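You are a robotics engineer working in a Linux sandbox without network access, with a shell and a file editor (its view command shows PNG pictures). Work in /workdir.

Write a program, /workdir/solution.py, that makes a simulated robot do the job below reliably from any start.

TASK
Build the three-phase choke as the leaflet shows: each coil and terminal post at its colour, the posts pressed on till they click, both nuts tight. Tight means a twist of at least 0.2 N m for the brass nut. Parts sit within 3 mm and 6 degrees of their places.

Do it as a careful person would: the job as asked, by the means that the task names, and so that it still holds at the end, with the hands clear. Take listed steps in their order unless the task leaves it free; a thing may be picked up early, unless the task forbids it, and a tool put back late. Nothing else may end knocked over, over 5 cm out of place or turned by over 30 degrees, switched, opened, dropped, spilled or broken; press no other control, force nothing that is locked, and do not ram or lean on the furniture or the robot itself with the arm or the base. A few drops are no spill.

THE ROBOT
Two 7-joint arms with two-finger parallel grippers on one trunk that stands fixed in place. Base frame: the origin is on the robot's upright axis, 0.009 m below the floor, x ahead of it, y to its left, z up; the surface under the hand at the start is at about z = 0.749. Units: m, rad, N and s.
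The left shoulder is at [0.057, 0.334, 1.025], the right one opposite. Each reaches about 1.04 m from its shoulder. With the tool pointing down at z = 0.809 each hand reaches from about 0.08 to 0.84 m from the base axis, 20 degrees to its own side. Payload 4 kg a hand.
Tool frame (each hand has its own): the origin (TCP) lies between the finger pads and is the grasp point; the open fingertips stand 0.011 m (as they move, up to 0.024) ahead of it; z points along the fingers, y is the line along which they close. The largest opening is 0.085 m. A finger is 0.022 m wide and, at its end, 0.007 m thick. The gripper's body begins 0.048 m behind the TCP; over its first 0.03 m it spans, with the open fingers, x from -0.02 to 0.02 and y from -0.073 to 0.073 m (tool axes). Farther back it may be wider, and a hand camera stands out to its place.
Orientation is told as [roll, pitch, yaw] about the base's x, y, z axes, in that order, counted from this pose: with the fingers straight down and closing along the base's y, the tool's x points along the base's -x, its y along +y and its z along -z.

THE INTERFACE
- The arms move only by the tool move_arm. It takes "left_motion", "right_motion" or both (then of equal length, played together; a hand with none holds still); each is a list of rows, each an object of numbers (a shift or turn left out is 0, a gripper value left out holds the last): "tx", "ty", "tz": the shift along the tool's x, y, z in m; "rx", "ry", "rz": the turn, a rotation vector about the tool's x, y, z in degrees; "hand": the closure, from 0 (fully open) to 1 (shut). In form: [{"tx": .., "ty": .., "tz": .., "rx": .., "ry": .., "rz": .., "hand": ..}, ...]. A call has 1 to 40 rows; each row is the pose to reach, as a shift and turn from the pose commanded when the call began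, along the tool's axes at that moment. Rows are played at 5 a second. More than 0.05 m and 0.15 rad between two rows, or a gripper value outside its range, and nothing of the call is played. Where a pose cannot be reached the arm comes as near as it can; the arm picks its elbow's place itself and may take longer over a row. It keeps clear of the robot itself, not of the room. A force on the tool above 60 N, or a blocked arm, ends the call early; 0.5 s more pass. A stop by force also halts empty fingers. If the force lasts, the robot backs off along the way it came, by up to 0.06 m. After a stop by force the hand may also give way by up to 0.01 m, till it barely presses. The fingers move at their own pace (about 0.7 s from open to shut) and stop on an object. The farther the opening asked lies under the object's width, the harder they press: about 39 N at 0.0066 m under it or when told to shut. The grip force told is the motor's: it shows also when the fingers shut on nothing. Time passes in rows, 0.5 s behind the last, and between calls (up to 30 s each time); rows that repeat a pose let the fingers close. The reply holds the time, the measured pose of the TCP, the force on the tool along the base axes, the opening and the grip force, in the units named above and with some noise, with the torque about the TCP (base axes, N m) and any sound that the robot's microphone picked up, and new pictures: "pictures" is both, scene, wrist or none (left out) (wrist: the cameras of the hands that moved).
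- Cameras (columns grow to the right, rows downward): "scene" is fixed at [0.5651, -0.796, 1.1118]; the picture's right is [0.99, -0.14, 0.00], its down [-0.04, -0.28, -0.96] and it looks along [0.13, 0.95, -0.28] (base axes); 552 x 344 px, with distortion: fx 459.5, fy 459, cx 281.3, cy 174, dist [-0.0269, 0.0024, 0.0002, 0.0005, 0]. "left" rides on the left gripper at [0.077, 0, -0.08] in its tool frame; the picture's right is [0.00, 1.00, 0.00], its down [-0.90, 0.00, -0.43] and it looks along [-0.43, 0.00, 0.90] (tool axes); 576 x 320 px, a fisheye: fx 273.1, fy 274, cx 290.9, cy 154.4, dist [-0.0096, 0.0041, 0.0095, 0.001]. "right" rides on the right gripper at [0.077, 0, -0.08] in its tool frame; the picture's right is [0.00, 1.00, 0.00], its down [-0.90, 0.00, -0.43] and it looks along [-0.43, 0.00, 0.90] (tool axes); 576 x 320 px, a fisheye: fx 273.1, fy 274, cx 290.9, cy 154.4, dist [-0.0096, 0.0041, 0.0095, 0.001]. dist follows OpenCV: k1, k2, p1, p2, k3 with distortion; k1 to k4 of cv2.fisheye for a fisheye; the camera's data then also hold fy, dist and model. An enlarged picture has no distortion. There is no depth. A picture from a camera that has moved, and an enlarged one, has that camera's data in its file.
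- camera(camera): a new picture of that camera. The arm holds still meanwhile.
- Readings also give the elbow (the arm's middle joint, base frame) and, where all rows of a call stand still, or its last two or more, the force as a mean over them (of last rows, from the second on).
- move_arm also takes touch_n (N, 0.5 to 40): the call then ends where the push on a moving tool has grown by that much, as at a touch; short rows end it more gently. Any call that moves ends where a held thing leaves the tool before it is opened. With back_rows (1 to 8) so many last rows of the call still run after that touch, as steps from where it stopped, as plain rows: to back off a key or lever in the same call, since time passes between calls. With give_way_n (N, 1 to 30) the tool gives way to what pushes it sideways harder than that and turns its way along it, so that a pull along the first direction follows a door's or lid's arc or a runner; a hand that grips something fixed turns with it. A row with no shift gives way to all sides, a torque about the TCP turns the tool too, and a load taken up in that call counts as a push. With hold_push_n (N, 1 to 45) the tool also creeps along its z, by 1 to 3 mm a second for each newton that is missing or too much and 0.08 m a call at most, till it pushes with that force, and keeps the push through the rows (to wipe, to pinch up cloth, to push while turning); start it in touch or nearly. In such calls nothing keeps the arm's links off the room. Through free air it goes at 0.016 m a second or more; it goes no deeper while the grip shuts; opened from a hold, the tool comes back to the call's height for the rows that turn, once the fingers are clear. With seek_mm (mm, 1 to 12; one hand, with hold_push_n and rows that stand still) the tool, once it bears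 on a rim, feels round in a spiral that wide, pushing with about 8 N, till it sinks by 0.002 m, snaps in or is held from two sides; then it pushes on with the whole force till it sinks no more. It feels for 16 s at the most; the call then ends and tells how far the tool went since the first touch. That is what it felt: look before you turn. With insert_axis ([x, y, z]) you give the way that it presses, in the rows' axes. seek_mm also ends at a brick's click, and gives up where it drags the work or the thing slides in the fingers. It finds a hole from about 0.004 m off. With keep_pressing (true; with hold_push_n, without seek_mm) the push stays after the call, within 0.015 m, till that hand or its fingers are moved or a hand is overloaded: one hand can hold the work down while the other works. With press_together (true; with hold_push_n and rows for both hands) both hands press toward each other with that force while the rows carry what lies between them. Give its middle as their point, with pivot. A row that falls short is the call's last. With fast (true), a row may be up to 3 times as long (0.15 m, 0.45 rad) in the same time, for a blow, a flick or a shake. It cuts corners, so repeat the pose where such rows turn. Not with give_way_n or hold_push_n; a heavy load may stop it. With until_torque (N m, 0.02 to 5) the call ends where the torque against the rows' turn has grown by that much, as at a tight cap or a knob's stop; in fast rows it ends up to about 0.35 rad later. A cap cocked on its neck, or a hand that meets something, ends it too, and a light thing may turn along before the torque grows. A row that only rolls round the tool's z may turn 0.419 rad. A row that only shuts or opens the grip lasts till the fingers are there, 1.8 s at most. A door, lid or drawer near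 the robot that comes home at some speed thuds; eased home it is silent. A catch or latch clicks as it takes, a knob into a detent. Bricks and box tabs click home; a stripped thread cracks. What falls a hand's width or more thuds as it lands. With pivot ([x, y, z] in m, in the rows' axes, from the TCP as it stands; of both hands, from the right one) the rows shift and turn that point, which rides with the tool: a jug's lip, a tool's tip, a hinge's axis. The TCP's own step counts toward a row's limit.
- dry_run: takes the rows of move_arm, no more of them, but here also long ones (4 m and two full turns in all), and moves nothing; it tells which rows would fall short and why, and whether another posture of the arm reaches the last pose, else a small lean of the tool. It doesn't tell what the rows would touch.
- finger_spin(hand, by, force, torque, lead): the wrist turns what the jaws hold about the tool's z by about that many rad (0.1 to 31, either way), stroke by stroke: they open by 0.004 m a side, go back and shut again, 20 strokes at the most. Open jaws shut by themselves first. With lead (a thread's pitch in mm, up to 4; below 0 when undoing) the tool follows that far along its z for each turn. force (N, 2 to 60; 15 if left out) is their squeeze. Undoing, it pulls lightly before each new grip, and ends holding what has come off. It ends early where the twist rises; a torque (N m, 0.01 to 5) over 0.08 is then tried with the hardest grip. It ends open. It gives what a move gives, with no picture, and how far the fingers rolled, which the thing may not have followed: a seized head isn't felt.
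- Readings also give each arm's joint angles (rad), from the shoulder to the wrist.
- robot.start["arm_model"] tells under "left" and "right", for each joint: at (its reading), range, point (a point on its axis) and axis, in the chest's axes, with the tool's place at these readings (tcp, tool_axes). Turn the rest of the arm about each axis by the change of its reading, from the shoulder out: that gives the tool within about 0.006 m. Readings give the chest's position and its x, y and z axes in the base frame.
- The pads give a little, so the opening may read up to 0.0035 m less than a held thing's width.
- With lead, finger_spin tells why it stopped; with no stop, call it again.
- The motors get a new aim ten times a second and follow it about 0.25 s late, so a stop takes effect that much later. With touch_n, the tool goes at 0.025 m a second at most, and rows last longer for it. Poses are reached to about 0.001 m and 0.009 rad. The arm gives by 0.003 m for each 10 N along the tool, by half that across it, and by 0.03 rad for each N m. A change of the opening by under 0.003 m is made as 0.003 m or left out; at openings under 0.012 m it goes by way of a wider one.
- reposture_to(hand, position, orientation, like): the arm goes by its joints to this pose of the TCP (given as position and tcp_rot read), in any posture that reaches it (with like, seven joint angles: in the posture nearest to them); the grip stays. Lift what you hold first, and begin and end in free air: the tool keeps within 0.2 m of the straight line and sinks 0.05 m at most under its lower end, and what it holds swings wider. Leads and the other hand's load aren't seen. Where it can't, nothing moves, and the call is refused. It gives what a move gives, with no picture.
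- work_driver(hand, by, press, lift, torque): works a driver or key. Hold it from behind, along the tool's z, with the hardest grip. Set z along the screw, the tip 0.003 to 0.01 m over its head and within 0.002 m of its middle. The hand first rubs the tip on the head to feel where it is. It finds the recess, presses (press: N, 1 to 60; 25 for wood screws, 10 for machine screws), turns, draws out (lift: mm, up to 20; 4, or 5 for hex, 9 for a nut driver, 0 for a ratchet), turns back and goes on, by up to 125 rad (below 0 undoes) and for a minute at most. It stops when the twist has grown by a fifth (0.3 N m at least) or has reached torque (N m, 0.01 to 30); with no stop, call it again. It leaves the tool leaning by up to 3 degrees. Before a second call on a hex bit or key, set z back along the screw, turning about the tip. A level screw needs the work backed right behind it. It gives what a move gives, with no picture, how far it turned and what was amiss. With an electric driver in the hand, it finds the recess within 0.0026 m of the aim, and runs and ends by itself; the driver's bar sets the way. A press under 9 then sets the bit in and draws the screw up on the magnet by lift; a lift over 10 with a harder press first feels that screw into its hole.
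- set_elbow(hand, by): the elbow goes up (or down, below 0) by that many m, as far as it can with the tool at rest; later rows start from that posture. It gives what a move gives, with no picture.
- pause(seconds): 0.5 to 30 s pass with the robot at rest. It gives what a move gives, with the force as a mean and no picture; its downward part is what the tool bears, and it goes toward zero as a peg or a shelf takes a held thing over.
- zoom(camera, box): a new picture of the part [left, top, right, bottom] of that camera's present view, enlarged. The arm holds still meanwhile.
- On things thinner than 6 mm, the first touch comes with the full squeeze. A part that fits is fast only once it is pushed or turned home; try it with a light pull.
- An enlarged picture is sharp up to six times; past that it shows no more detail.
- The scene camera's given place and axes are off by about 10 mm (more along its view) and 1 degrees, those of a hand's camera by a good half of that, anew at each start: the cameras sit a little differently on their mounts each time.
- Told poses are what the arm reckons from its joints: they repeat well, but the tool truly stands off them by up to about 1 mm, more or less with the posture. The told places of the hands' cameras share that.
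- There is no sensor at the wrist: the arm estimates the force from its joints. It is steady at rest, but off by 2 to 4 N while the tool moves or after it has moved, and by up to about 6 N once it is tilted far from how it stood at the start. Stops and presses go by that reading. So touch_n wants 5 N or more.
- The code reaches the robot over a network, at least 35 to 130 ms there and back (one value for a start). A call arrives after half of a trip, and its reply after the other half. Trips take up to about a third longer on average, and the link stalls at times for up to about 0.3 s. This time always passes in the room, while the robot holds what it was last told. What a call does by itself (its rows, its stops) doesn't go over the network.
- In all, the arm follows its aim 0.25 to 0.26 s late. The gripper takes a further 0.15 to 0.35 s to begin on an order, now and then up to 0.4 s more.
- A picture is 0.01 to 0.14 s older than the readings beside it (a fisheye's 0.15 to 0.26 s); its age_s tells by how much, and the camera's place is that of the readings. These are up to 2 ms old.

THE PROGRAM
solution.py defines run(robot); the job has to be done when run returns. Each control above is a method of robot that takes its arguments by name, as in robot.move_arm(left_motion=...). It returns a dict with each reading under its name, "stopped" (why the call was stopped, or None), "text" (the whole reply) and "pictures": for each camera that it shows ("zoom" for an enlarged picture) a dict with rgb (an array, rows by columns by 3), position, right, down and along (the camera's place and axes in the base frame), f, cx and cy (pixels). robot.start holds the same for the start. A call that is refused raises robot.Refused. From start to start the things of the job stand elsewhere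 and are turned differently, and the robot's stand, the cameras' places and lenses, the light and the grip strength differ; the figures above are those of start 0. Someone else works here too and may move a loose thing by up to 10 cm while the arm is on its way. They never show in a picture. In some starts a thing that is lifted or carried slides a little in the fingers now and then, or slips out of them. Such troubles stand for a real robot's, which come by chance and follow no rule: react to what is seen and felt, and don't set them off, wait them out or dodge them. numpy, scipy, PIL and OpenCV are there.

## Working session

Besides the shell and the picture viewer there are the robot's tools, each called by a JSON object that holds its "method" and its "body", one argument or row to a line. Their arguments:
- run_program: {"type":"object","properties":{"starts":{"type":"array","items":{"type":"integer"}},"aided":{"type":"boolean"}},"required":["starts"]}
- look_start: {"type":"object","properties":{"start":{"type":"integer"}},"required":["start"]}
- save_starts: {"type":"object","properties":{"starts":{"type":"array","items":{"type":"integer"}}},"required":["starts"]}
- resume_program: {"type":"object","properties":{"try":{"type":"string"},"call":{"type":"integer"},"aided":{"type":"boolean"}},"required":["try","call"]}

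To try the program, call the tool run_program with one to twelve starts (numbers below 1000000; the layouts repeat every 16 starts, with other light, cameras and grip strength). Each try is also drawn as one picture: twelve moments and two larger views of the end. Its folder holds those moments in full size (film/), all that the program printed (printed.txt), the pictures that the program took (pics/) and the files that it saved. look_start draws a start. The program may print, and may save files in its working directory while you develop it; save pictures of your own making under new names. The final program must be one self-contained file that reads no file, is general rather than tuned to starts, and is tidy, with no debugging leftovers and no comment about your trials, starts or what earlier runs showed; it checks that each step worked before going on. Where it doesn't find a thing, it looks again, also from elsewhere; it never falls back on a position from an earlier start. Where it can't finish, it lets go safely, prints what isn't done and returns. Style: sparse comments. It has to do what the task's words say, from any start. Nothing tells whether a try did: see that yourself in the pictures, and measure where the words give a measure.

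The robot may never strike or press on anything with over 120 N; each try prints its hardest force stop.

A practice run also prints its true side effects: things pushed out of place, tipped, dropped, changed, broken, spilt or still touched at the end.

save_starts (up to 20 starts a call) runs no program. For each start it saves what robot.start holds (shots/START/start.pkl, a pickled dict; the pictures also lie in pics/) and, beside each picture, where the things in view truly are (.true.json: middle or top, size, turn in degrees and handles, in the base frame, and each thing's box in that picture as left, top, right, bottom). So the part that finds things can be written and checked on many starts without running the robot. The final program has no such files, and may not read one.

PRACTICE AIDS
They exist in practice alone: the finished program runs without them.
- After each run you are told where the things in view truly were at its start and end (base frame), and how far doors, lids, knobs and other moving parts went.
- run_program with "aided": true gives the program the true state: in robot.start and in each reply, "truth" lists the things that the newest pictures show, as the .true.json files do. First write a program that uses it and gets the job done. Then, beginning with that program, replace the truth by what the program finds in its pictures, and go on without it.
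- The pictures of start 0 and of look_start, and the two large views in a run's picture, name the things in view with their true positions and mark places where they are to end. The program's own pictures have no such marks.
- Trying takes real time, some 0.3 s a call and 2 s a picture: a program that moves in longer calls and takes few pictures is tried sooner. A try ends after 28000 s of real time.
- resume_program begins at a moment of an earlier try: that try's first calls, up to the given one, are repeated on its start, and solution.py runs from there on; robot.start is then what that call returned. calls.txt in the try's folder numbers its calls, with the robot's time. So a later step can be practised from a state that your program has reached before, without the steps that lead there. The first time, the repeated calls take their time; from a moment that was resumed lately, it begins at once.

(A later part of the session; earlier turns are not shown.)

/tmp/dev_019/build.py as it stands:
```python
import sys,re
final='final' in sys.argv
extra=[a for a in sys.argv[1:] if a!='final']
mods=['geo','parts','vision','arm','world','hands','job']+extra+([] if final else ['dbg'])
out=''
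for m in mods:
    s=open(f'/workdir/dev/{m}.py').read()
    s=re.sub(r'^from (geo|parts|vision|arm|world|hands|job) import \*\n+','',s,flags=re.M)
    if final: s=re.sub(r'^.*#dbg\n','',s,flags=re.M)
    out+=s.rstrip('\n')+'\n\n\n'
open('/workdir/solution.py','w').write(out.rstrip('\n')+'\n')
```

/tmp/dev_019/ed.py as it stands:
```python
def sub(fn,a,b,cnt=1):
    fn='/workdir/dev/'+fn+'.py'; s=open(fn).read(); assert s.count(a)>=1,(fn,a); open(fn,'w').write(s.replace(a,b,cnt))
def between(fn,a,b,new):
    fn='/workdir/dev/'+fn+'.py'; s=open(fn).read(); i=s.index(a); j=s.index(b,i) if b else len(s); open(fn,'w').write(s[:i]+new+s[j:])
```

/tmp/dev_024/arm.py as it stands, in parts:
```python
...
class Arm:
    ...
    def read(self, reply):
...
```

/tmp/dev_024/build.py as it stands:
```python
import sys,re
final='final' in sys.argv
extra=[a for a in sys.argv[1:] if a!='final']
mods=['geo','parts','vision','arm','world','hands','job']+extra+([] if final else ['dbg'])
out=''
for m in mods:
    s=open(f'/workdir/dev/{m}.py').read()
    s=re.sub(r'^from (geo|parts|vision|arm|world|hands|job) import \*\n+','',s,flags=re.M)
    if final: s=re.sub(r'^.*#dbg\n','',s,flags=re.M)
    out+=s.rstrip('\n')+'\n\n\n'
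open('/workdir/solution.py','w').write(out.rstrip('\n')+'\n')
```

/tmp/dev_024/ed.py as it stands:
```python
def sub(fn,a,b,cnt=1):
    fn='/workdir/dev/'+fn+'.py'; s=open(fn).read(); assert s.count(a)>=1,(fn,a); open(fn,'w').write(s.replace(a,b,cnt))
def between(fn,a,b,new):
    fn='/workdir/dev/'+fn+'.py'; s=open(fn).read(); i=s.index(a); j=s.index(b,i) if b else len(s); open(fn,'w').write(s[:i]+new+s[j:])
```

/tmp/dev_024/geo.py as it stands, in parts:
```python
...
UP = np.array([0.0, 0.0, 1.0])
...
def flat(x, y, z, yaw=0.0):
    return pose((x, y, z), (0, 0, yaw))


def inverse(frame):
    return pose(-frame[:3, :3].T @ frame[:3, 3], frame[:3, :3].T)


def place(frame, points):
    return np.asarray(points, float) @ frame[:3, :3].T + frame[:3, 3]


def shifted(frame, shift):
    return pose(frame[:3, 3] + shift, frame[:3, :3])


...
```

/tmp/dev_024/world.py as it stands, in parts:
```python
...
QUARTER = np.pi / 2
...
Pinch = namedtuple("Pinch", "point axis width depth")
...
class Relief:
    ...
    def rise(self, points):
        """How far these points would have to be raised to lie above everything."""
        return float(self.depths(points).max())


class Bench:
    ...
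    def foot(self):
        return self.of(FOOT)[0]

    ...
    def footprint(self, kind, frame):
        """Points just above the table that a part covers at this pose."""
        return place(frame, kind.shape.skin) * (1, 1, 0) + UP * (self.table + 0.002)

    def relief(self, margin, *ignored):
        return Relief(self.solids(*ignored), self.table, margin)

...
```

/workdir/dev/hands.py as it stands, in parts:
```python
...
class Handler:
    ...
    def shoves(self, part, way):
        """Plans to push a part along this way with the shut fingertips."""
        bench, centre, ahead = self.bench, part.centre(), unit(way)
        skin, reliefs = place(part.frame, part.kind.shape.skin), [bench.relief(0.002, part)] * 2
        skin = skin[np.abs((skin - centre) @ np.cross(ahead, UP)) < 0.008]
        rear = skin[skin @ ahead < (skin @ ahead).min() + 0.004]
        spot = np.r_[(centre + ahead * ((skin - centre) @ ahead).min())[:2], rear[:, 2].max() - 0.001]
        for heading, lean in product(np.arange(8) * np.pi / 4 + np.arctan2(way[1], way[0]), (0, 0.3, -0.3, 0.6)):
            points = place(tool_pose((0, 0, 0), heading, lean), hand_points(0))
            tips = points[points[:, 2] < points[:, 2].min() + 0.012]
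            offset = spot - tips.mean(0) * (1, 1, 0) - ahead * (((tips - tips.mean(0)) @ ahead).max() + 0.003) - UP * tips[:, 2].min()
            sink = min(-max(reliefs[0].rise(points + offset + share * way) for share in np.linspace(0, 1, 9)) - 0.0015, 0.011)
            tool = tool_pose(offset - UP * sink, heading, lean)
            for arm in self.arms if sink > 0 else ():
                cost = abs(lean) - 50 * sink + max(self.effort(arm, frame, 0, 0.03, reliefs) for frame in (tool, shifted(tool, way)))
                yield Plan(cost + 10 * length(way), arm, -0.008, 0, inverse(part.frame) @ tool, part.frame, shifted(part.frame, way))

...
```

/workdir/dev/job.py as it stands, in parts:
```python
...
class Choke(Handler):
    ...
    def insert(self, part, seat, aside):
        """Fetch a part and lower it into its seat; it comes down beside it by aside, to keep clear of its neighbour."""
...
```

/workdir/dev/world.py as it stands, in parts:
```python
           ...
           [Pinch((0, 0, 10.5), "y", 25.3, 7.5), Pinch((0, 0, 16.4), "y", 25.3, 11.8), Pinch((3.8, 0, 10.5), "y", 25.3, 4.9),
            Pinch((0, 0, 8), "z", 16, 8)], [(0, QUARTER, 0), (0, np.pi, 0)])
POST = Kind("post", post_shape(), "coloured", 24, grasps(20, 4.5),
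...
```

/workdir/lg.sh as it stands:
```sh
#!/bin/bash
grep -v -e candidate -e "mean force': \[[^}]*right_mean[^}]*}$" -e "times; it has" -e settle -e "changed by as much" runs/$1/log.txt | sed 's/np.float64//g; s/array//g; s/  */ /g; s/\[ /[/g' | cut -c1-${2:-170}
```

```bash
cd /workdir && ./lg.sh 025_start19 210 | grep -v posture | grep -B22 -A3 "FAULT unmended"; cat dev/fuzz.py dev/cases.py; cat dev/off.py
```

```text
[549 1162s] knurl 0.94 [1.1 -0. -1. ] [-5 -26 160]
[549 1162s] nut height 5.26
[554 1228s] finger_spin None {'fingers rolled': 12.915, 'strokes': 5}
[554 1228s] spun 4.6 12.915 False 0.35 (h-0.46 l0.01) [-0.6 0.5 24.5]
[558 1234s] locate nut 0.73 1.0 moved [-1. 0.2 0.8] [2 6 0] at [635.5 75.1 845.8] [2 8 -101] 
[558 1234s] knurl 0.95 [0.9 0.1 -0.8] [1 -23 63]
[558 1234s] nut height 2.69
[565 1300s] finger_spin None {'fingers rolled': 10.018, 'strokes': 5}
[565 1300s] spun 2.0 10.018 False 0.35 (h2.43 l0.01) [0.2 -0.2 26.2]
[568 1308s] locate nut 0.73 1.0 moved [-1.1 -0.1 0.7] [5 8 0] at [635.3 75.1 843.7] [5 9 -101] 
[568 1308s] knurl 0.95 [0.8 -0. -0.7] [-1 -23 -17]
[568 1308s] nut height 0.71
[569 1308s] locate nut 0.7 1.0 moved [-1. -0. 0.9] [4 9 0] at [635.2 75.1 843.9] [3 10 -101] 
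[569 1308s] knurl 0.95 [0.9 0. -0.8] [-3 -24 245]
[569 1308s] plan nut relay [542.9 -93. 733.5] [0 0 -625] right 0.62 (h-0.52 l0.40) (h-0.62 l0.40)
[573 1326s] locate nut 0.86 1.0 moved [-0.3 -1.1 1. ] [2 3 0] at [619.7 125.8 733.7] [3 3 -524] 
[573 1326s] knurl 0.95 [0.3 -0. -0.2] [-1 3 136]
[577 1333s] grip 0.0256 [-0.3 -0.4 3.3] off [0.2 0.3 -0.4] [0 3 -2]
[579 1336s] FAULT nut [620.3 126.1 777.8] [0 0 -524]
[581 1339s] MISHAP the right arm stopped: the held thing left the tool (injected) [620.3 126. 778. ] [0 0 -524]
[591 1365s] search nut nut 0.76 [616.5 93.5 750.7] [2458 1436 -174] propped;
[593 1398s] locate nut 0.74 0.98 moved [0.8 0.4 1.6] [-63 19 -14] at [617.3 93.5 749.1] [2406 1444 -108] propped
[593 1398s] FAULT unmended fit the nut the nut is out of reach
[594 1408s] plan red post direct left 0.1 (h-0.26 l0.00) (h0.95 l0.00)
[596 1416s] locate red post 0.92 0.98 moved [0.9 -1.2 0.6] [1 2 0] at [463.6 38.8 733.5] [1 2 -262] 
[600 1424s] grip 0.0196 [0.9 -0.5 1.1] off [-0.3 -0.1 0.2] [-2 0 -1]
"""python3 dev/fuzz.py seed0 n : dry runs in which one part lies fallen at a random free place when its turn comes."""
import sys; sys.path.insert(0,'/workdir/dev')
from dry import *
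import dry
only=sys.argv[3] if len(sys.argv)>3 and sys.argv[3]!='-v' else ''
for seed in range(int(sys.argv[1]),int(sys.argv[1])+int(sys.argv[2])):
    rng=np.random.default_rng(seed); st=int(rng.integers(1,16)); m=Mock(st); c=Dry(m); m.c=c; c.st=st; c.survey(); b=c.bench
    b.foot.frame=c.choose_site(); b.reserved=[(block_shape(113, 68, ROD_Z), b.foot.frame)]
    steps=[s for s in c.leaflet() if s[1]==c.build_in]; k=rng.choice([i for i,s in enumerate(steps) if s[2].kind.falls and only in s[2].kind.name])
    for s in steps[:k]:
        a=(list(s[3:])+[0,0,0])[:3]; s[2].frame=b.foot.frame@flat(a[0]*MM,a[1]*MM,FITTINGS[s[2].kind].seat*MM,a[2]); s[2].built=True
    p=steps[k][2]; rel=b.relief(.002,p); j=rng.integers(len(p.kind.falls))
    while 1:
        u=rng.uniform(.2,1); xy=(1-u)*p.frame[:2,3]+u*b.foot.frame[:2,3]+rng.normal(0,.05,2)
        f=shifted(flat(0,0,0,rng.uniform(0,6.28))@p.kind.falls[j],(*xy,b.table))
        if rel.rise(b.footprint(p.kind,f))<0: break
    p.frame=f; LOG.clear(); t=time.time()
    try: steps[k][1](*steps[k][2:])
    except Trouble as e: LOG.append('TROUBLE '+str(e))
    print(seed,st,p.kind.name,j,np.round(xy,2),f'ax{np.degrees(np.arctan2(f[1,2],f[0,2])):.0f} {time.time()-t:.0f}s:',' | '.join(l for k,l in enumerate(LOG) if not(k and l==LOG[k-1] and 'UNR' in l))[:160 if not V else 9999],flush=True)
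"""python3 dev/cases.py find|plan files-or-indices : offline search of logged drops, then dry planning from what was found."""
import sys; sys.path.insert(0,'/workdir/dev')
import srch
mode,args=sys.argv[1],[a for a in sys.argv[2:] if a!='-v']
if mode=='plan':
    import dry
    for k,v in vars(dry.S).items():
        if not k.startswith('__'): setattr(srch,k,v)
    srch.KINDS={n:getattr(dry.S,n.split()[-1].upper()) for n in srch.KINDS}
from srch import *
for a in args:
    fn=ALL[int(a)] if a.isdigit() else f"/workdir/runs/{a.split(':')[0]}/search{int(a.split(':')[1]):04d}.pkl"
    b,p,v=load(fn); t=time.time(); out=fn[:-4]+'.found'
    for o in b.parts: o.lost=not o.built and place(o.frame,o.kind.shape.skin)[:,2].min()>b.table+.03
    if mode=='find':
        p.lost=True; f=b.candidates(p.kind,v,p.centre(),(.15,.15),[p],True)
        if not any(o.likeness(p.colours[0])>.82 for o in f): f=likeliest(f+b.strays(p.kind,v,p.centre(),[p]))
        f.sort(key=lambda o:-o.likeness(p.colours[0]))
        print(a,p,f'{time.time()-t:.0f}s',*(f"| {o.score:.2f}{'P'*o.propped} {np.round((o.centre()-UP*b.table)*1e3).astype(int)}" for o in f[:3]),flush=True)
        if f: pickle.dump((f[0].frame,f[0].propped),open(out,'wb'))
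    else:
        st=int(fn.split('start')[1].split('/')[0])%16; m=dry.Mock(st); c=dry.Dry(m); m.c=c; c.st=st; c.survey(); c.bench=b
        b.far_edge=max(place(f,s.skin)[:,0].max() for s,f in b.solids()); b.reserved=[(block_shape(113,68,ROD_Z),b.foot.frame)]
        b.put(p,*pickle.load(open(out,'rb'))); p.built=False; L=dry.LOG; L.clear()
        s=[s for s in c.leaflet() if s[1]==c.build_in and s[2].kind is p.kind and (s[2] is p or p.kind.looks!='coloured')][0 if p.kind.looks=='coloured' else sum(o.built for o in b.of(p.kind))]
        try: c.build_in(p,*s[3:])
        except Trouble as e: L.append('TROUBLE '+str(e))
        print(a,f'{time.time()-t:.0f}s:',' | '.join(l for k,l in enumerate(L) if not(k and l==L[k-1] and 'UNR' in l))[:9999 if dry.V else 170],flush=True)
import sys,json,pickle,glob
sys.path[:0]=['/workdir/dev','/workdir']
from arm import *
from mont import mont
def picture(fn):
    d=json.load(open(fn[:-4]+'.json')); d['rgb']=cv2.imread(fn)[...,::-1].copy(); return d
def draw_boxes(img,view,shape,frame,col=(0,255,0)):
    T=inverse(view.camera)@frame
    for lo,hi in shape.boxes:
        c=np.array([[(lo,hi)[i][0],(lo,hi)[j][1],(lo,hi)[k][2]] for i in(0,1) for j in(0,1) for k in(0,1)])
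        p=view.project(place(T,c))
        for a in range(8):
            for b in(1,2,4):
                if not a&b: cv2.line(img,tuple(map(int,p[a])),tuple(map(int,p[a|b])),col,1)
    for x,lo,hi,r in shape.drums:
        a=np.linspace(0,6.283,40)
        for z in(lo,hi):
            cv2.polylines(img,[view.project(place(T,np.c_[x+r*np.cos(a),r*np.sin(a),0*a+z])).astype(np.int32)],True,col,1)
def draw_outline(img,sight,frame,col=(0,255,0)):
    seen,ac,w=sight.outline(frame,2000)
    for p in sight.view.project(seen): img[int(round(p[1])),int(round(p[0]))]=col
def bgr(view): return np.clip(view.image[...,::-1],0,255).astype(np.uint8).copy()
def survey_views(start):
    d=f'/workdir/runs/008_start{start}'
    info=pickle.load(open(d+'/views.pkl','rb')); files=sorted(glob.glob(d+'/pics/*zoom.png'))
    files=files[3:7]+files[10:14]
    return [View(picture(f),*v) for (k,v),f in zip(info.items(),files)]
def truth(start):
    out={}
    for f in glob.glob(f'/workdir/shots/{start}/pics/*true.json'):
        for t in json.load(open(f))['things']: out[(t['name'],tuple(t['centre']))]=t
    return list(out.values())
KEY={'foot':'foot','bar':'clamp','pack':'lamination','yoke':'yoke','coil':'coil','sleeve':'sleeve','nut':'nut','post':'post'}
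def fits(run,match):
    """(call, name, view, frame in base) of logged fits."""
    d=f'/workdir/runs/{run}'; idx={}
    for j in glob.glob(d+'/pics/*zoom.json'):
        p=json.load(open(j)); idx.setdefault((p['f'],p['cx'],p['cy']),[]).append((j[:-5]+'.png',p['position']))
    out=[]
    with open(d+'/fits.pkl','rb') as f:
        while True:
            try: c,name,ff,cen,tool,cam,w,fr=pickle.load(f)
            except EOFError: break
            if not match(c,name): continue
            k=min(idx,key=lambda k:abs(k[0]-ff)+abs(k[1]-cen[0])+abs(k[2]-cen[1]))
            if abs(k[0]-ff)+abs(k[1]-cen[0])+abs(k[2]-cen[1])>.3: continue
            fn=min(idx[k],key=lambda a:abs(int(a[0].split('/')[-1][:-9])-c*1.13))[0]
            out.append((c,name,View(picture(fn),tool,inverse(tool)@cam,w),fr))
    return out
def fit_dims(make,p0,data,free,rounds=(1.5,1,.7,.5),sig=.5):
    """data: (view,frame,prior,spread). Alternating matches + joint least squares."""
    from scipy.optimize import least_squares
    p=dict(p0); frames=[d[1] for d in data]
    for win in rounds:
        sh=make(**p); M=[]
        for (v,_,pr,sp),fr in zip(data,frames):
            s=Sight(v,sh); seen,pix,ac,w=s.edges_near(fr,win*MM); T=inverse(s.to_camera@fr)
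            P=sh.edge_points(T[:3,3]); q=place(T,seen); i=np.linalg.norm(q[:,None]-P[None],axis=2).argmin(1); M.append((i,pix,ac,w))
        def unpack(x):
            return {**p,**dict(zip(free,x[:len(free)]))},[pose(f[:3,3]+d[:3]*MM,pose(turn=d[3:]*MM)[:3,:3]@f[:3,:3]) for f,d in zip(frames,x[len(free):].reshape(-1,6))]
        cache={}
        def res(x):
            pp,fs=unpack(x); key=tuple(x[:len(free)])
            if key not in cache: cache[key]=make(**pp)
            s2=cache[key]; r=[np.array([(pp[k]-p0[k])/sig*.3 for k in free])]
            for (v,_,pr,sp),fr,(i,pix,ac,w) in zip(data,fs,M):
                T=inverse(v.camera)@fr; e=((v.project(place(T,s2.edge_points(inverse(T)[:3,3])[i]))-pix)*ac).sum(1)
                r.append(np.sqrt(w)*np.sign(e)*np.sqrt(np.log1p(e*e/.5)))
                r.append(np.r_[(fr-pr)[:3,3],turn_of(fr@inverse(pr))]/sp)
            return np.concatenate(r)
        sol=least_squares(res,np.r_[[p[k] for k in free],np.zeros(6*len(data))],diff_step=None,max_nfev=8)
        p,frames=unpack(sol.x); print(win,{k:round(float(p[k]),2) for k in free},round(sol.cost))
    return p,frames
def run_views(run):
    """Survey views of a whole-job run (calibration redone)."""
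    d=f'/workdir/runs/{run}'; files=sorted(glob.glob(d+'/pics/*zoom.png'),key=lambda f:int(f.split('/')[-1].split('_')[0]))[:14]; out=[]
    for fs,z in((files[:3]+files[6:10],-.0793),(files[3:6]+files[10:],-.0806)):
        tm=pose((.0762,0,z),Rotation.from_matrix(np.c_[(0,1,0),(-.9,0,-.432),(-.432,0,.9)]).as_matrix())
        try:
            s=pickle.load(open(f'/workdir/shots/{run.split("start")[1]}/start.pkl','rb')); a=Arm(type('R',(),{'start':s}),'left' if z>-.08 else 'right'); tm=a.told_mount
        except FileNotFoundError: pass
        P=[picture(f) for f in fs]; T=[Arm.told_camera(p)@inverse(tm) for p in P]
        sc,m=fit_mount([View(p,t,tm,w) for p,t,w in zip(P,T,(.0852,.0852,.03))])
        out+=[View(p,t,m,.0852) for p,t in zip(P[3:],T[3:])]
    return out
```

```bash
cd /workdir && ls runs/025_start19/search* ; python3 mont.py 2 1 runs/025_start19/f0593_nut0.jpg runs/025_start24/f0212_pack0.jpg; export OMP_NUM_THREADS=1 OPENBLAS_NUM_THREADS=1; python3 dev/cases.py find 025_start19:591; python3 dev/cases.py plan 025_start19:591 -v; cat dev/dry.py; cat dev/srch.py
```

```text
runs/025_start19/search0050.pkl
runs/025_start19/search0075.pkl
runs/025_start19/search0136.pkl
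runs/025_start19/search0260.pkl
runs/025_start19/search0330.pkl
runs/025_start19/search0458.pkl
runs/025_start19/search0501.pkl
runs/025_start19/search0591.pkl
runs/025_start19/search0653.pkl
runs/025_start19/search0709.pkl
025_start19:591 nut 28s | 0.76P [617  91  10]
025_start19:591 16s: nnut RELAY L3.78 |     settle [ 0. -0.  0.] [-0. -0. -0.]
 |   grip 0.025299999999999996 [0. 0. 0.] off [-0. -0. -0.] [0 0 0]
 |     settle [ 0. -0.  0.] [ 0. -0. -0.]
 |   set down [ 1.8 -0.2  5.7] [0 0 0] [0. 0. 0.]
 | nnut RELAY L1.82 |     settle [ 0. -0. -0.] [ 0. -0.  0.]
 |   grip 0.025299999999999996 [0. 0. 0.] off [-0.  0. -0.] [0 0 0]
 |     settle [ 0. -0. -0.] [ 0.  0. -0.]
 |   set down [-6.  0.  0.] [0 0 0] [0. 0. 0.]
 | nnut RELAY R2.16 |     settle [-0. -0. -0.] [-0.  0.  0.]
 |   grip 0.025299999999999996 [0. 0. 0.] off [-0.  0. -0.] [0 0 0]
 |     settle [-0. -0. -0.] [-0.  0. -0.]
 |   set down [-0. -0. -6.] [0 0 0] [0. 0. 0.]
 | nnut R0.0 |     settle [-0. -0. -0.] [-0.  0. -0.]
 |   grip 0.025299999999999996 [0. 0. 0.] off [-0. -0. -0.] [0 0 0]
 |   mark 1 [0. 0. 0.]
 |   spun 2.4 12.063715789784805 False 0.35 (h0.16 l0.00) [ 0.  -0.  27.1]
 |   nut height 5.26
 |     settle [0. 0. 0.] [-0.  0.  0.]
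 |   spun 4.6 13.0 False 0.35 (h0.16 l0.00) [ 0.  -0.  27.1]
 |   nut height 2.67
 |     settle [0. 0. 0.] [-0. -0.  0.]
 |   spun 2.0 9.905412751273785 False 0.35 (h0.16 l0.00) [ 0.  -0.  27.1]
 |   nut height 0.7

"""Kinematic dry run of the whole job from the true places (no vision): python3 dev/dry.py starts..."""
import sys,pickle,time,importlib.util
sys.path.insert(0,'/workdir/dev')
from off import truth,KEY
spec=importlib.util.spec_from_file_location('S','/workdir/solution.py'); S=importlib.util.module_from_spec(spec); spec.loader.exec_module(S)
globals().update({k:v for k,v in vars(S).items() if not k.startswith('__')})
class Mock:
    class Refused(Exception): pass
    def __init__(s,st):
        s.start=pickle.load(open(f'/workdir/shots/{st}/start.pkl','rb')); s.r={k:v for k,v in s.start.items()}; s.r['stopped']=None; s.r['text']=''
        s.P={h:pose(s.r[h+'_position'],Rotation.from_euler('xyz',s.r[h+'_tcp_rot']).as_matrix()@DOWNWARD) for h in('left','right')}; s.rows=0; s.bad=0
    def move_arm(s,**kw):
        h='left' if 'left_motion' in kw else 'right'; rows=kw[h+'_motion']; last=np.eye(4); c=s.c
        arm=c.arms[h=='right']
        for r in rows:
            T=pose([r['tx'],r['ty'],r['tz']],np.radians([r['rx'],r['ry'],r['rz']])); d=inverse(last)@T; last=T
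            assert length(d[:3,3])<=.05 and length(turn_of(d))<=.15
            if arm.strain(s.P[h]@T)==np.inf and arm.strain(shifted(s.P[h]@T,(-.0002,0,0)))==np.inf: s.bad+=1; LOG.append('UNREACH '+str(c.load))
        s.rows+=len(rows); s.P[h]=s.P[h]@last
        s.r[h+'_position']=s.P[h][:3,3]; s.r[h+'_tcp_rot']=Rotation.from_matrix(s.P[h][:3,:3]@DOWNWARD).as_euler('xyz')
        if 'hand' in rows[-1]:
            w=np.interp(rows[-1]['hand'],(0,.24,.5,.8,1),(.085,.065,.0428,.0171,0))
            s.r[h+'_grip_width']=w+.012*(sys._getframe(3).f_code.co_name in('grip','squeeze_core') and w<s.r[h+'_grip_width'])
        return s.r
    def finger_spin(s,hand,by,**k):
        s.r[hand+'_grip_width']=.038
        return {**s.r,'fingers rolled':min(by,13),'stopped':'twist' if getattr(s,'tight',0) else None}
    def reposture_to(s,hand,position,orientation,like):
        s.P[hand]=pose(position,Rotation.from_euler('xyz',orientation).as_matrix()@DOWNWARD); s.r[hand+'_position']=position; s.r[hand+'_tcp_rot']=orientation; return s.r
class Dry(Choke):
    def survey(s):
        b=s.bench; T=truth(s.st); b.table=T[0]['foot_top_z'][0]
        for a in s.arms: a.go(s.rest_pose(a))
        for kind in(FOOT,BAR,COIL,SLEEVE,PACK,YOKE,POST,NUT):
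            for t in T:
                if KEY[kind.name.split()[-1]] in t['name'] and abs(t['centre'][1])<.5:
                    if kind is FOOT: b.table=t['foot_top_z'][0]
                    b.parts.append(Part(kind,flat(*t['centre'][:2],t['foot_top_z'][0],np.radians(t['yaw'])*(not kind.round)),list(CHROMAS.values()) if kind.looks=='marked' else [CHROMAS.get(t['name'].split()[0],0)],1))
        f,g=(p.frame[:2,3] for p in b.of(SLEEVE)); b.holders[SLEEVE]=block_shape(45,18,23.7),flat(*(f+g)/2,b.table,np.arctan2(*(g-f)[::-1]))
        b.holders[PACK]=block_shape(70,62.4,20),flat(*np.mean([p.frame[:2,3] for p in b.of(PACK)],0),b.table,yaw_of(b.of(PACK)[0].frame))
        q=np.array([p.frame[:2,3] for p in b.parts]); b.far_edge=max(place(f,s_.skin)[:,0].max() for s_,f in b.solids()); b.spread=cv2.convexHull(np.float32([*q,*(q*(0,1)+(q[:,0].min()-.01,0))]))
    def locate(s,p,*a): p.lost=False; return p.frame
    def search(s,p):
        k=p.kind; ways=[np.eye(4)]+(k.falls if k is not YOKE or abs(p.frame[2,2])<.3 else [])
        r=max((w@t for w in ways for t in k.symmetries),key=lambda w:w[2,:3]@p.frame[2,:3]); r=k.resting(turned(r,turn_of(p.frame@inverse(r))[2])[:3,:3])
        s.bench.put(p,shifted(r,(*p.centre()[:2],s.bench.table)) if k is not FOOT else p.frame)
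    def locate_load(s): pass
    def sits(s,p,*a): return True
    def tighten(s,n):
        s.robot.tight=1; f=n.frame; super().tighten(n); n.frame=f; s.robot.tight=0
    def lower(s,g,rise,aside):
        t=g@inverse(s.held); s.travel(shifted(t,UP*rise)); s.arm.sink(t[2,3]+(.0077 if s.load.kind is NUT else 0)); return True
    def sight_of(s,*a): return None
S.best_fit=lambda s,f,*a:(1,f[0]); S.show=lambda *a:0
Arm.is_wound=lambda s:False
Arm.untwist=lambda s:None
Arm.press=lambda s,m:s.heard.append('snap')
LOG=[]
def nt(*a):
    if a[0] in('plan',): LOG.append(f"{str(a[1])[:1]+str(a[1]).split()[-1][:4]}{'' if a[2]=='direct' else ' RELAY'} {a[3][0].upper()}{a[4]}")
    elif a[0] in('shove','move','MISHAP','easiest') or V: LOG.append(' '.join(map(str,a))+'\n'*V)
S.note=nt; V='-v' in sys.argv
if __name__=='__main__':
  for st in [int(a) for a in sys.argv[1:] if a!='-v']:
    LOG.clear(); m=Mock(st); c=Dry(m); m.c=c; c.st=st; t=time.time()
    try:
        c.survey()
        for name,step,*given in c.leaflet(): step(*given)
    except Trouble as e: LOG.append('TROUBLE '+str(e))
    print(st,f'{time.time()-t:.0f}s rows {m.rows}:',' | '.join(l for k,l in enumerate(LOG) if not(k and l==LOG[k-1] and 'UNR' in l)))
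"""Offline replay of logged narrow searches."""
import sys,glob,pickle,json,time,importlib.util,cv2,numpy as np
sys.path[:0]=['/workdir/dev','/workdir']
from mont import mont
spec=importlib.util.spec_from_file_location('S','/workdir/solution.py'); S=importlib.util.module_from_spec(spec); spec.loader.exec_module(S)
globals().update({k:v for k,v in vars(S).items() if not k.startswith('__')})
S.note=lambda *a:None
KINDS={k.name:k for k in(FOOT,BAR,YOKE,COIL,PACK,SLEEVE,NUT,POST)}
def picture(fn):
    d=json.load(open(fn[:-4]+'.json')); d['rgb']=cv2.imread(fn)[...,::-1].copy(); return d
_idx={}
def load(fn):
    d=fn.rsplit('/',1)[0]; st=pickle.load(open(fn,'rb')); c=int(fn[-8:-4])
    if d not in _idx: _idx[d]=[(json.load(open(j)),j[:-5]+'.png') for j in glob.glob(d+'/pics/*zoom.json')]
    b=Bench(); b.table,b.spread=st['table'],st['spread']
    for n,f,ch,col,built in st['parts']:
        p=Part(KINDS[n],f,ch,1); p.colours,p.built=col,built; b.parts.append(p)
    b.holders={KINDS[n]:(block_shape(45,18,23.7) if n=='sleeve' else block_shape(70,62.4,20),f) for n,f in st['holders'].items()}
    views=[]
    for ff,cen,tool,cam,w in st['views']:
        cand=[(abs(int(f.split('/')[-1][:-9])-c*1.1),f) for p,f in _idx[d] if abs(p['f']-ff)+abs(p['cx']-cen[0])+abs(p['cy']-cen[1])<.3 and length(cam[:3,3]-p['position'])<.02]
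        views.append(View(picture(min(cand)[1]),tool,inverse(tool)@cam,w))
    return b,b.parts[st['index']],views
def bgr(view): return np.clip(view.image[...,::-1],0,255).astype(np.uint8).copy()
def draw(img,sight,frame,col=(0,255,0)):
    for p in sight.view.project(sight.outline(frame,2000)[0]): cv2.circle(img,(int(round(p[0])),int(round(p[1]))),1,col,-1)
ALL=sorted(glob.glob('/workdir/runs/*/search*.pkl'))
if __name__=='__main__':
    for k,fn in enumerate(ALL):
        st=pickle.load(open(fn,'rb')); p=st['parts'][st['index']]
        print(k,fn[14:-4].replace('/search',':'),p[0],np.round(p[1][:3,3],2),end=' | ')
```

View /workdir/pics/m.png

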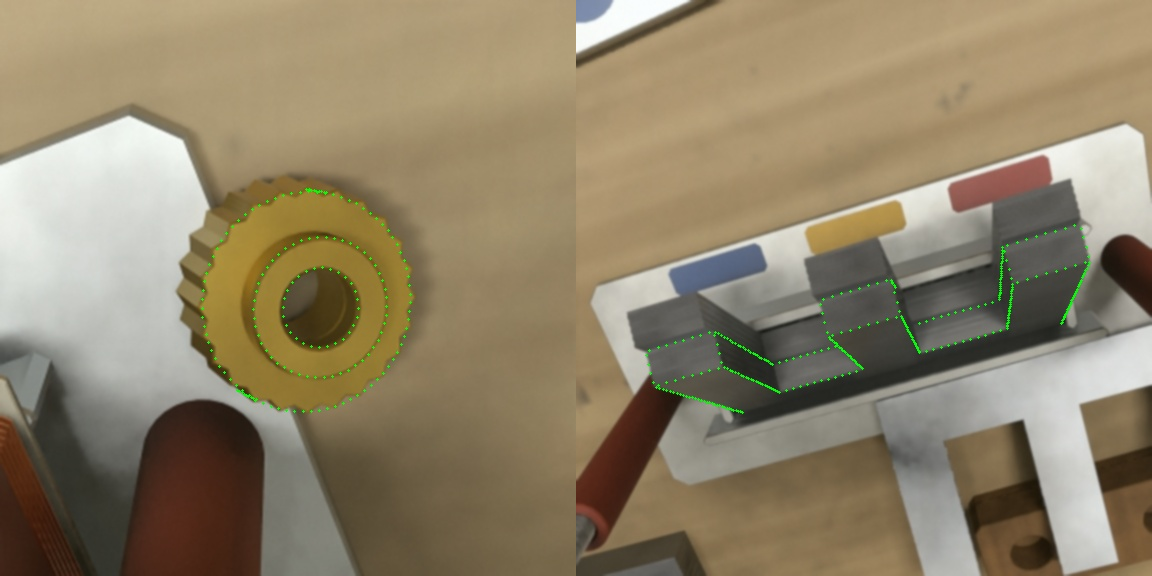

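```bash
cd /workdir && export OMP_NUM_THREADS=1 OPENBLAS_NUM_THREADS=1; python3 - <<'E'
s=open('dev/fuzz.py').read()
s=s.replace("import dry\n","import dry,os\n")
s=s.replace("""        if rel.rise(b.footprint(p.kind,f))<0: break
""","""        if os.environ.get('NEAR'):
            xy=place(b.foot.frame,(rng.uniform(-.125,.125),rng.uniform(-.065,.065),0))[:2]
            f=shifted(flat(0,0,0,rng.uniform(0,6.28))@p.kind.falls[j],(*xy,b.table)); up=rel0.rise(place(f,p.kind.shape.skin))
            if up<.006: f=shifted(f,UP*max(up,0)); p.propped=up>.001; xy=place(inverse(b.foot.frame),f[:3,3])[:2]; break
        elif rel.rise(b.footprint(p.kind,f))<0: break
""").replace("rel=b.relief(.002,p);","rel=b.relief(.002,p); rel0=b.relief(0,p);").replace("np.round(xy,2)","np.round(xy,3)")
open('dev/fuzz.py','w').write(s)
E
(NEAR=1 timeout 550 python3 dev/fuzz.py 100 20 nut > /tmp/a.txt 2>&1 & NEAR=1 timeout 550 python3 dev/fuzz.py 200 20 post > /tmp/b.txt 2>&1; wait); cut -c1-150 /tmp/a.txt /tmp/b.txt
```

```text
100 12 nut 0 [0.065 0.057] ax-112 24s: shove nut right 1.06 (h-0.13 l0.00) [-10.  -7.] | nnut RELAY R2.12 | nnut RELAY L2.66 | nnut R0.1
101 5 nut 1 [-0.117  0.051] ax-154 14s: nnut RELAY L2.34 | nnut RELAY L3.0 | nnut R0.1
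102 7 nut 1 [0.01  0.055] ax-2 39s: shove nut right 1.54 (h-0.04 l0.00) [ -3. -84.] | nnut RELAY R2.48 | nnut RELAY R3.6 | nnut L0.1
103 9 nut 0 [ 0.121 -0.03 ] ax40 11s: nnut RELAY L1.49 | nnut RELAY L2.97 | nnut L0.0
104 11 nut 0 [ 0.082 -0.029] ax174 4s: TROUBLE the nut is out of reach
105 5 nut 1 [-0.089  0.053] ax34 8s: TROUBLE the nut is out of reach
106 9 nut 0 [-0.112 -0.024] ax151 2s: nnut RELAY R2.08 | nnut R0.0
107 2 nut 1 [-0.021  0.064] ax60 7s: TROUBLE the nut is out of reach
108 1 nut 1 [-0.006  0.051] ax159 6s: TROUBLE the nut is out of reach
109 9 nut 0 [ 0.004 -0.048] ax-124 12s: nnut RELAY R2.21 | nnut RELAY R1.61 | nnut R0.0
110 9 nut 1 [-0.108  0.026] ax35 15s: nnut RELAY L1.86 | nnut RELAY R1.88 | nnut RELAY R1.78 | nnut R0.0
111 8 nut 1 [0.074 0.061] ax89 25s: shove nut right 3.7 (h-3.16 l0.00) [ 0. 12.] | TROUBLE the nut is out of reach
112 3 nut 1 [0.074 0.063] ax-177 24s: shove nut right 2.09 (h-3.08 l0.00) [  2. -36.] | nnut RELAY R1.89 | nnut RELAY R3.64 | nnut L0.1
113 5 nut 1 [-0.001 -0.043] ax16 7s: nnut RELAY R3.28 | nnut RELAY R5.12 | UNREACH nut | UNREACH None | nnut L0.11 | UNREACH None
114 3 nut 1 [-0.     0.045] ax156 5s: TROUBLE the nut is out of reach
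115 10 nut 0 [ 0.018 -0.068] ax-37 11s: nnut RELAY L2.17 | nnut RELAY R2.04 | nnut R0.0
116 4 nut 1 [ 0.11  -0.062] ax100 11s: nnut RELAY R2.31 | nnut RELAY L3.66 | nnut L0.0
117 2 nut 0 [0.089 0.048] ax-56 2s: nnut RELAY R2.37 | nnut R0.0
118 6 nut 1 [0.043 0.056] ax158 4s: TROUBLE the nut is out of reach
119 7 nut 1 [ 0.016 -0.063] ax-159 8s: nnut RELAY R1.84 | nnut RELAY R1.77 | nnut R0.0
200 1 post 0 [-0.116  0.068] ax-170 15s: ypost RELAY L1.7 | ypost RELAY L2.24 | ypost R0.66 | easiest 0.4 right (h0.30 l0.20)
201 5 post 0 [-0.099 -0.072] ax-78 14s: bpost RELAY R1.92 | bpost RELAY L3.05 | bpost R0.27 | easiest 0.0 right (h0.21 l0.00)
202 3 post 0 [ 0.026 -0.042] ax-108 2s: ypost RELAY L4.35 | ypost R0.33 | easiest 0.2 right (h0.17 l0.10)
203 5 post 0 [0.074 0.046] ax74 12s: bpost RELAY R1.87 | bpost RELAY R1.84 | bpost R0.17 | easiest 0.0 right (h0.21 l0.00)
204 12 post 0 [-0.06  -0.056] ax98 3s: ypost RELAY L5.92 | ypost L0.13 | easiest 0.0 left (h0.05 l0.00)
205 9 post 0 [-0.019  0.033] ax-36 1s: TROUBLE the blue post is out of reach
206 9 post 0 [-0.108  0.033] ax-50 12s: bpost RELAY L3.25 | bpost RELAY L2.02 | bpost L0.12 | easiest 0.12 left (h-0.21 l0.00)
207 2 post 0 [0.009 0.048] ax103 3s: TROUBLE the red post is out of reach
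208 14 post 0 [0.066 0.032] ax-20 1s: TROUBLE the blue post is out of reach
209 11 post 0 [-0.12  -0.038] ax-27 21s: move yellow post [100.   0.   0.] [0 0 0] | ypost L1.21 | rpost RELAY L1.47 | rpost RELAY L3.5 | rpost L0.08 
210 5 post 0 [0.123 0.041] ax24 12s: bpost RELAY R1.22 | bpost RELAY R1.84 | bpost R0.17 | easiest 0.0 right (h0.21 l0.00)
211 3 post 0 [0.12 0.07] ax-157 15s: ypost RELAY R1.55 | ypost RELAY R2.34 | ypost R0.23 | easiest 0.2 right (h0.17 l0.10)
212 1 post 0 [-0.101  0.075] ax-132 14s: ypost RELAY L3.56 | ypost RELAY L1.94 | ypost R0.66 | easiest 0.4 right (h0.30 l0.20)
213 3 post 0 [0.089 0.031] ax31 3s: TROUBLE the yellow post is out of reach
214 1 post 0 [0.083 0.045] ax7 12s: rpost RELAY R3.63 | rpost RELAY R1.67 | rpost R0.34 | easiest 0.41 right (h0.03 l0.20)
215 14 post 0 [0.034 0.055] ax120 2s: TROUBLE the blue post is out of reach
216 15 post 0 [0.12  0.021] ax167 19s: shove blue post right 0.47 (h-1.01 l0.30) [-12.   3.] | bpost RELAY R2.15 | bpost RELAY L2.34 | bpost R0.23 | e
217 12 post 0 [0.127 0.076] ax161 13s: bpost RELAY R1.81 | bpost RELAY R2.26 | bpost R0.12 | easiest 0.0 right (h0.05 l0.00)
218 9 post 0 [-0.048  0.055] ax-117 1s: TROUBLE the blue post is out of reach
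219 3 post 0 [ 0.091 -0.069] ax62 13s: bpost RELAY R1.89 | bpost RELAY L2.96 | bpost R0.18 | easiest 0.08 right (h0.17 l0.00)
```

```bash
cd /workdir && export OMP_NUM_THREADS=1 OPENBLAS_NUM_THREADS=1; python3 - <<'E'
import sys; sys.path.insert(0,'dev')
from ed import *
sub('world','''            Pinch((0, 0, 8), "z", 16, 8)], [(0, QUARTER, 0), (0, np.pi, 0)])''','''            Pinch((0, 0, 5), "y", 25.3, 5), Pinch((0, 0, 8), "z", 16, 8)], [(0, QUARTER, 0), (0, np.pi, 0)])''')
sub('hands','(0, 0.3, -0.3, 0.6)):','(0, 0.2, -0.2, 0.4, -0.4, 0.6, -0.6)):')
E
python3 dev/build.py; (for s in 104 105 107 108 111 114 118; do NEAR=1 python3 dev/fuzz.py $s 1 nut; done > /tmp/a.txt 2>&1 & for s in 205 207 208 213 215 218; do NEAR=1 python3 dev/fuzz.py $s 1 post; done > /tmp/b.txt 2>&1; wait); cut -c1-170 /tmp/a.txt /tmp/b.txt
```

```text
104 11 nut 0 [ 0.082 -0.029] ax174 4s: TROUBLE the nut is out of reach
105 5 nut 1 [-0.089  0.053] ax34 17s: nnut RELAY L2.03 | nnut RELAY R1.77 | nnut RELAY R1.74 | nnut R0.0
107 2 nut 1 [-0.021  0.064] ax60 8s: TROUBLE the nut is out of reach
108 1 nut 1 [-0.006  0.051] ax159 8s: TROUBLE the nut is out of reach
111 8 nut 1 [0.074 0.061] ax89 30s: shove nut right 2.3 (h-1.59 l0.60) [ 0. 12.] | TROUBLE the nut is out of reach
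114 3 nut 1 [-0.     0.045] ax156 7s: TROUBLE the nut is out of reach
118 6 nut 1 [0.043 0.056] ax158 6s: TROUBLE the nut is out of reach
205 9 post 0 [-0.019  0.033] ax-36 1s: TROUBLE the blue post is out of reach
207 2 post 0 [0.009 0.048] ax103 3s: TROUBLE the red post is out of reach
208 14 post 0 [0.066 0.032] ax-20 12s: shove blue post left 5.99 (h0.44 l0.20) [ -4. -11.] | bpost RELAY R3.68 | bpost RELAY R2.17 | bpost L0.24 | easiest 0.01 left (h0.1
213 3 post 0 [0.089 0.031] ax31 3s: TROUBLE the yellow post is out of reach
215 14 post 0 [0.034 0.055] ax120 4s: TROUBLE the blue post is out of reach
218 9 post 0 [-0.048  0.055] ax-117 1s: TROUBLE the blue post is out of reach
```

```bash
cd /workdir && ls runs/024_start37 | grep -v "^f0" ; grep -l crack runs/0*/log.txt; grep -h -o "'heard': '[a-z, ]*'" runs/01[6-9]*/log.txt runs/02*/log.txt | sort | uniq -c; for d in runs/024_* runs/025_start{17,19,22,25,30}; do echo "== $d"; ./lg.sh ${d#runs/} 150 | grep -v posture | awk '/plan yoke direct/{n=0; delete a} {a[n++]=$0} /plan clamp bar/{if(n>3&&a[0]~/yoke/){for(i=n-6;i<n-1;i++)print a[i]; n=0; delete a}}'; done | cut -c1-140
```

```text
calls.txt
film
film.png
fits.pkl
log.txt
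pics
printed.txt
solution.py
      1 'heard': 'pop'
     91 'heard': 'snap'
     15 'heard': 'thud'
== runs/024_start36
[274 586s] in hand yoke 0.89 moved [-0.12 0.06 -0.09] [1. 4. 1.] [0.5 -0.7 -5.7]
[275 586s] locate foot 0.8 0.25 moved [-0.1 -0.4 -0.2] [-1 3 -1] at [602.1 1.1 743.9] [2 3 -1698] 
[277 590s] in hand yoke 0.9 moved [0.05 -0.01 -0.07] [0. 1. 0.] [-0.5 -1.2 -5.1]
[280 595s] sank 0.4 [-0.2 0.2] [0.4 -0.7 -4.1]
[283 598s] locate yoke 0.91 1.0 moved [-0.3 0.3 0.1] [0 -1 1] at [602.3 1.3 829.2] [2 5 -1697] 
== runs/024_start37
[255 537s] in hand yoke 0.9 moved [-0.38 -0.04 0.01] [0. 3. -0.] [0.5 -1.3 -4.3]
[256 537s] locate foot 0.81 0.26 moved [-0.3 -0.4 -0.2] [0 3 -3] at [625.6 -56.3 732.7] [1 4 -1895] 
[258 541s] in hand yoke 0.84 moved [0.47 0. 0.2 ] [-1. 13. -0.] [0.5 -1.1 -3.8]
[264 550s] sank 0.3 [0. 0.4] [0.4 -0.5 -2.6]
[267 553s] locate yoke 0.91 1.0 moved [-0.2 -0.2 0.1] [-2 -9 0] at [625.8 -55.7 817.6] [6 5 -1902] 
== runs/024_start38
[240 485s] in hand yoke 0.89 moved [-0.11 -0.09 0.22] [-0. -4. 1.] [-0.1 0. -5. ]
[241 485s] locate foot 0.94 0.29 moved [-2. 0.5 -1.2] [2 0 6] at [615.3 67.3 749.6] [1 -3 -1587] 
[243 489s] in hand yoke 0.89 moved [-0.01 -0.01 0. ] [0. -0. -0.] [-0.6 -1.3 -5.2]
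[246 494s] sank -0.3 [-0.1 0.2] [0.2 0.4 -4.3]
[249 498s] locate yoke 0.93 1.0 moved [-0.3 0.3 -0.1] [3 2 0] at [615.3 67.8 834. ] [2 -5 -1586] 
== runs/024_start39
[239 473s] in hand yoke 0.93 moved [0.2 -0.08 0.41] [0. -1. -1.] [0.6 0.4 -4.9]
[240 473s] locate foot 0.77 0.25 moved [-0.4 -0.3 -0.1] [0 -2 -4] at [604. -1.8 735.7] [-3 -1 -1596] 
[242 477s] in hand yoke 0.91 moved [-0. -0.03 -0.06] [2. 0. -0.] [0.5 -0.5 -3.3]
[245 482s] sank -0.2 [-0.1 -0.1] [1.8 1.4 -2.2]
[248 486s] locate yoke 0.87 1.0 moved [0.4 0. 0.1] [1 0 0] at [604. -2.1 820.5] [-5 1 -1593] 
== runs/024_start40
[267 543s] in hand yoke 0.9 moved [-0.37 -0. 3.18] [0. 11. -2.] SLID [2.2 -0.4 -6.1]
[268 543s] locate foot 0.9 0.3 moved [-0. 0.1 0.3] [2 2 0] at [667.5 -6.4 737.1] [2 0 -1541] 
[270 547s] in hand yoke 0.95 moved [-0.04 -0.02 -0.05] [-0. 1. 0.] [0.8 1.4 -3.6]
[273 552s] sank -0.6 [0.4 -0.1] [-0.3 1.8 -0.5]
[276 555s] locate yoke 0.96 1.0 moved [-0.6 0.9 -0.3] [2 0 0] at [668.6 -6. 821.1] [3 2 -1542] 
== runs/024_start41
[236 492s] in hand yoke 0.94 moved [-0.2 -0.03 0.02] [1. 2. 0.] [0.2 -1.8 -6.2]
[237 492s] locate foot 0.92 0.27 moved [-1.3 0.2 -0.1] [0 2 -2] at [630.5 16.5 746.4] [1 2 -1785] 
[239 496s] in hand yoke 0.9 moved [0.03 0.01 -0.06] [-0. 1. -0.] [-0.6 -0.9 -3.2]
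[244 504s] sank 0.1 [0.2 -0.5] [-0.8 0.4 -2.2]
[247 507s] locate yoke 0.88 1.0 moved [-0.4 0.3 0.1] [-3 2 1] at [631.2 16.2 831.4] [2 5 -1786] 
== runs/024_start42
[253 546s] in hand yoke 0.91 moved [0.04 -0.13 -0.03] [1. 7. 3.] [3.3 -3.9 -3.3]
[254 546s] locate foot 0.85 0.29 moved [1.3 1.6 -0.1] [4 -4 0] at [652.1 33. 739.2] [-2 -4 -1645] 
[256 550s] in hand yoke 0.93 moved [0.01 0.03 -0.02] [-1. 3. -0.] [2.5 -4. -3.4]
[259 556s] sank -0.4 [0.2 -0.2] [4.7 -4.7 0. ]
[262 559s] locate yoke 0.85 0.88 moved [-2.3 -0.5 -0.1] [-1 0 1] at [652.5 30.8 823.6] [-8 3 1497] 
== runs/024_start43
[241 501s] in hand yoke 0.92 moved [0.25 -0.07 0.1 ] [-1. -4. -1.] [-0.2 -1.2 -3.4]
[242 501s] locate foot 0.87 0.2 moved [-0.8 -0.1 0.1] [-1 -2 1] at [639.2 0.4 746.9] [-2 -1 -1554] 
[244 504s] in hand yoke 0.86 moved [0.02 -0.02 0. ] [1. -0. -0.] [-0.4 1.9 -3.2]
[250 513s] sank -0.4 [0.3 -0.1] [0.4 -0.7 -1.2]
[253 516s] locate yoke 0.86 0.91 moved [0.1 0.4 0.1] [1 0 -1] at [639.9 0.2 831.3] [-5 -2 -1549] 
== runs/025_start17
[577 1444s] locate foot 0.91 0.34 moved [-0.1 0.2 -0. ] [2 2 -1] at [687.7 -32. 746.2] [3 0 -1530] 
[579 1448s] in hand yoke 0.82 moved [-0.07 -0. -0.05] [0. 1. -0.] [-0.4 0.7 -3. ]
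[582 1454s] sank -0.1 [0.6 0.1] [-0.9 0.1 4. ]
[583 1454s] in hand yoke 0.78 moved [0.02 -0. 0.05] [-0. 1. -0.] [-0.9 0.1 4. ]
[586 1459s] locate yoke 0.85 0.99 moved [0.1 0.2 -0.4] [-1 0 -1] at [687.8 -32.2 830.6] [2 1 -1531] 
== runs/025_start19
[471 965s] in hand yoke 0.91 moved [0.1 -0.12 0.18] [0. -1. -0.] [-0.3 -0.2 -5.9]
[472 965s] locate foot 0.76 0.24 moved [-0.5 -0.9 -0.1] [-1 0 -4] at [648.4 -7.9 733.2] [0 1 -1411] 
[474 969s] in hand yoke 0.91 moved [0.05 -0. -0.06] [1. 0. -0.] [-1.3 -0.1 -5.6]
[477 974s] sank -0.0 [0.1 0. ] [0.7 -0.5 -3. ]
[480 978s] locate yoke 0.91 1.0 moved [0. 0.3 -0.1] [1 -1 -3] at [648.9 -7.9 818. ] [0 -1 -1414] 
== runs/025_start22
[452 970s] in hand yoke 0.9 moved [-0.04 -0.12 0.67] [-0. -0. 1.] [-0.8 0.2 -4.7]
[453 970s] locate foot 0.93 0.25 moved [-0.2 0.3 0.6] [0 1 2] at [615.1 66.7 744.2] [0 0 -1591] 
[455 973s] in hand yoke 0.87 moved [0.32 0.02 0.14] [-1. 12. -0.] [-2.3 -0.3 -4.6]
[461 982s] sank 0.2 [0.1 0.4] [-2. -0.6 -3.1]
[464 985s] locate yoke 0.91 1.0 moved [-0. 0.3 0.4] [1 0 -2] at [615.4 66.7 829.4] [1 -1 -1592] 
== runs/025_start25
[474 1132s] in hand yoke 0.92 moved [0.03 -0.07 -0.01] [2. -2. -2.] [-1.3 0.2 -3. ]
[475 1132s] locate foot 0.93 0.27 moved [-0.4 0.1 -0.6] [1 -1 1] at [631.5 15.6 745.4] [0 -2 -1783] 
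[477 1135s] in hand yoke 0.87 moved [-0. -0.04 -0. ] [1. -0. -0.] [-1.2 -0.6 -2.8]
[480 1141s] sank 0.2 [0.4 -0. ] [0.7 2.2 -1.5]
[483 1145s] locate yoke 0.9 1.0 moved [-0.2 0.5 -0.4] [1 1 2] at [631.8 15.8 830. ] [2 -3 -1781] 
== runs/025_start30
[342 738s] in hand yoke 0.92 moved [0.01 -0.05 -0.21] [0. 3. -1.] [-2.1 1.3 -4.6]
[343 738s] locate foot 0.78 0.28 moved [1.1 0.8 -0.7] [1 -3 -1] at [614.8 88.2 745. ] [0 -3 -1466] 
[345 742s] in hand yoke 0.88 moved [0.07 0. -0.04] [-0. 0. 0.] [-0.9 1. -6.5]
[348 747s] sank 0.7 [0.3 0.2] [-0.2 0.9 -3.2]
[351 750s] locate yoke 0.87 1.0 moved [0.2 -0.9 -0.2] [3 0 -1] at [615.5 88.6 830.3] [-1 3 1674] 
```

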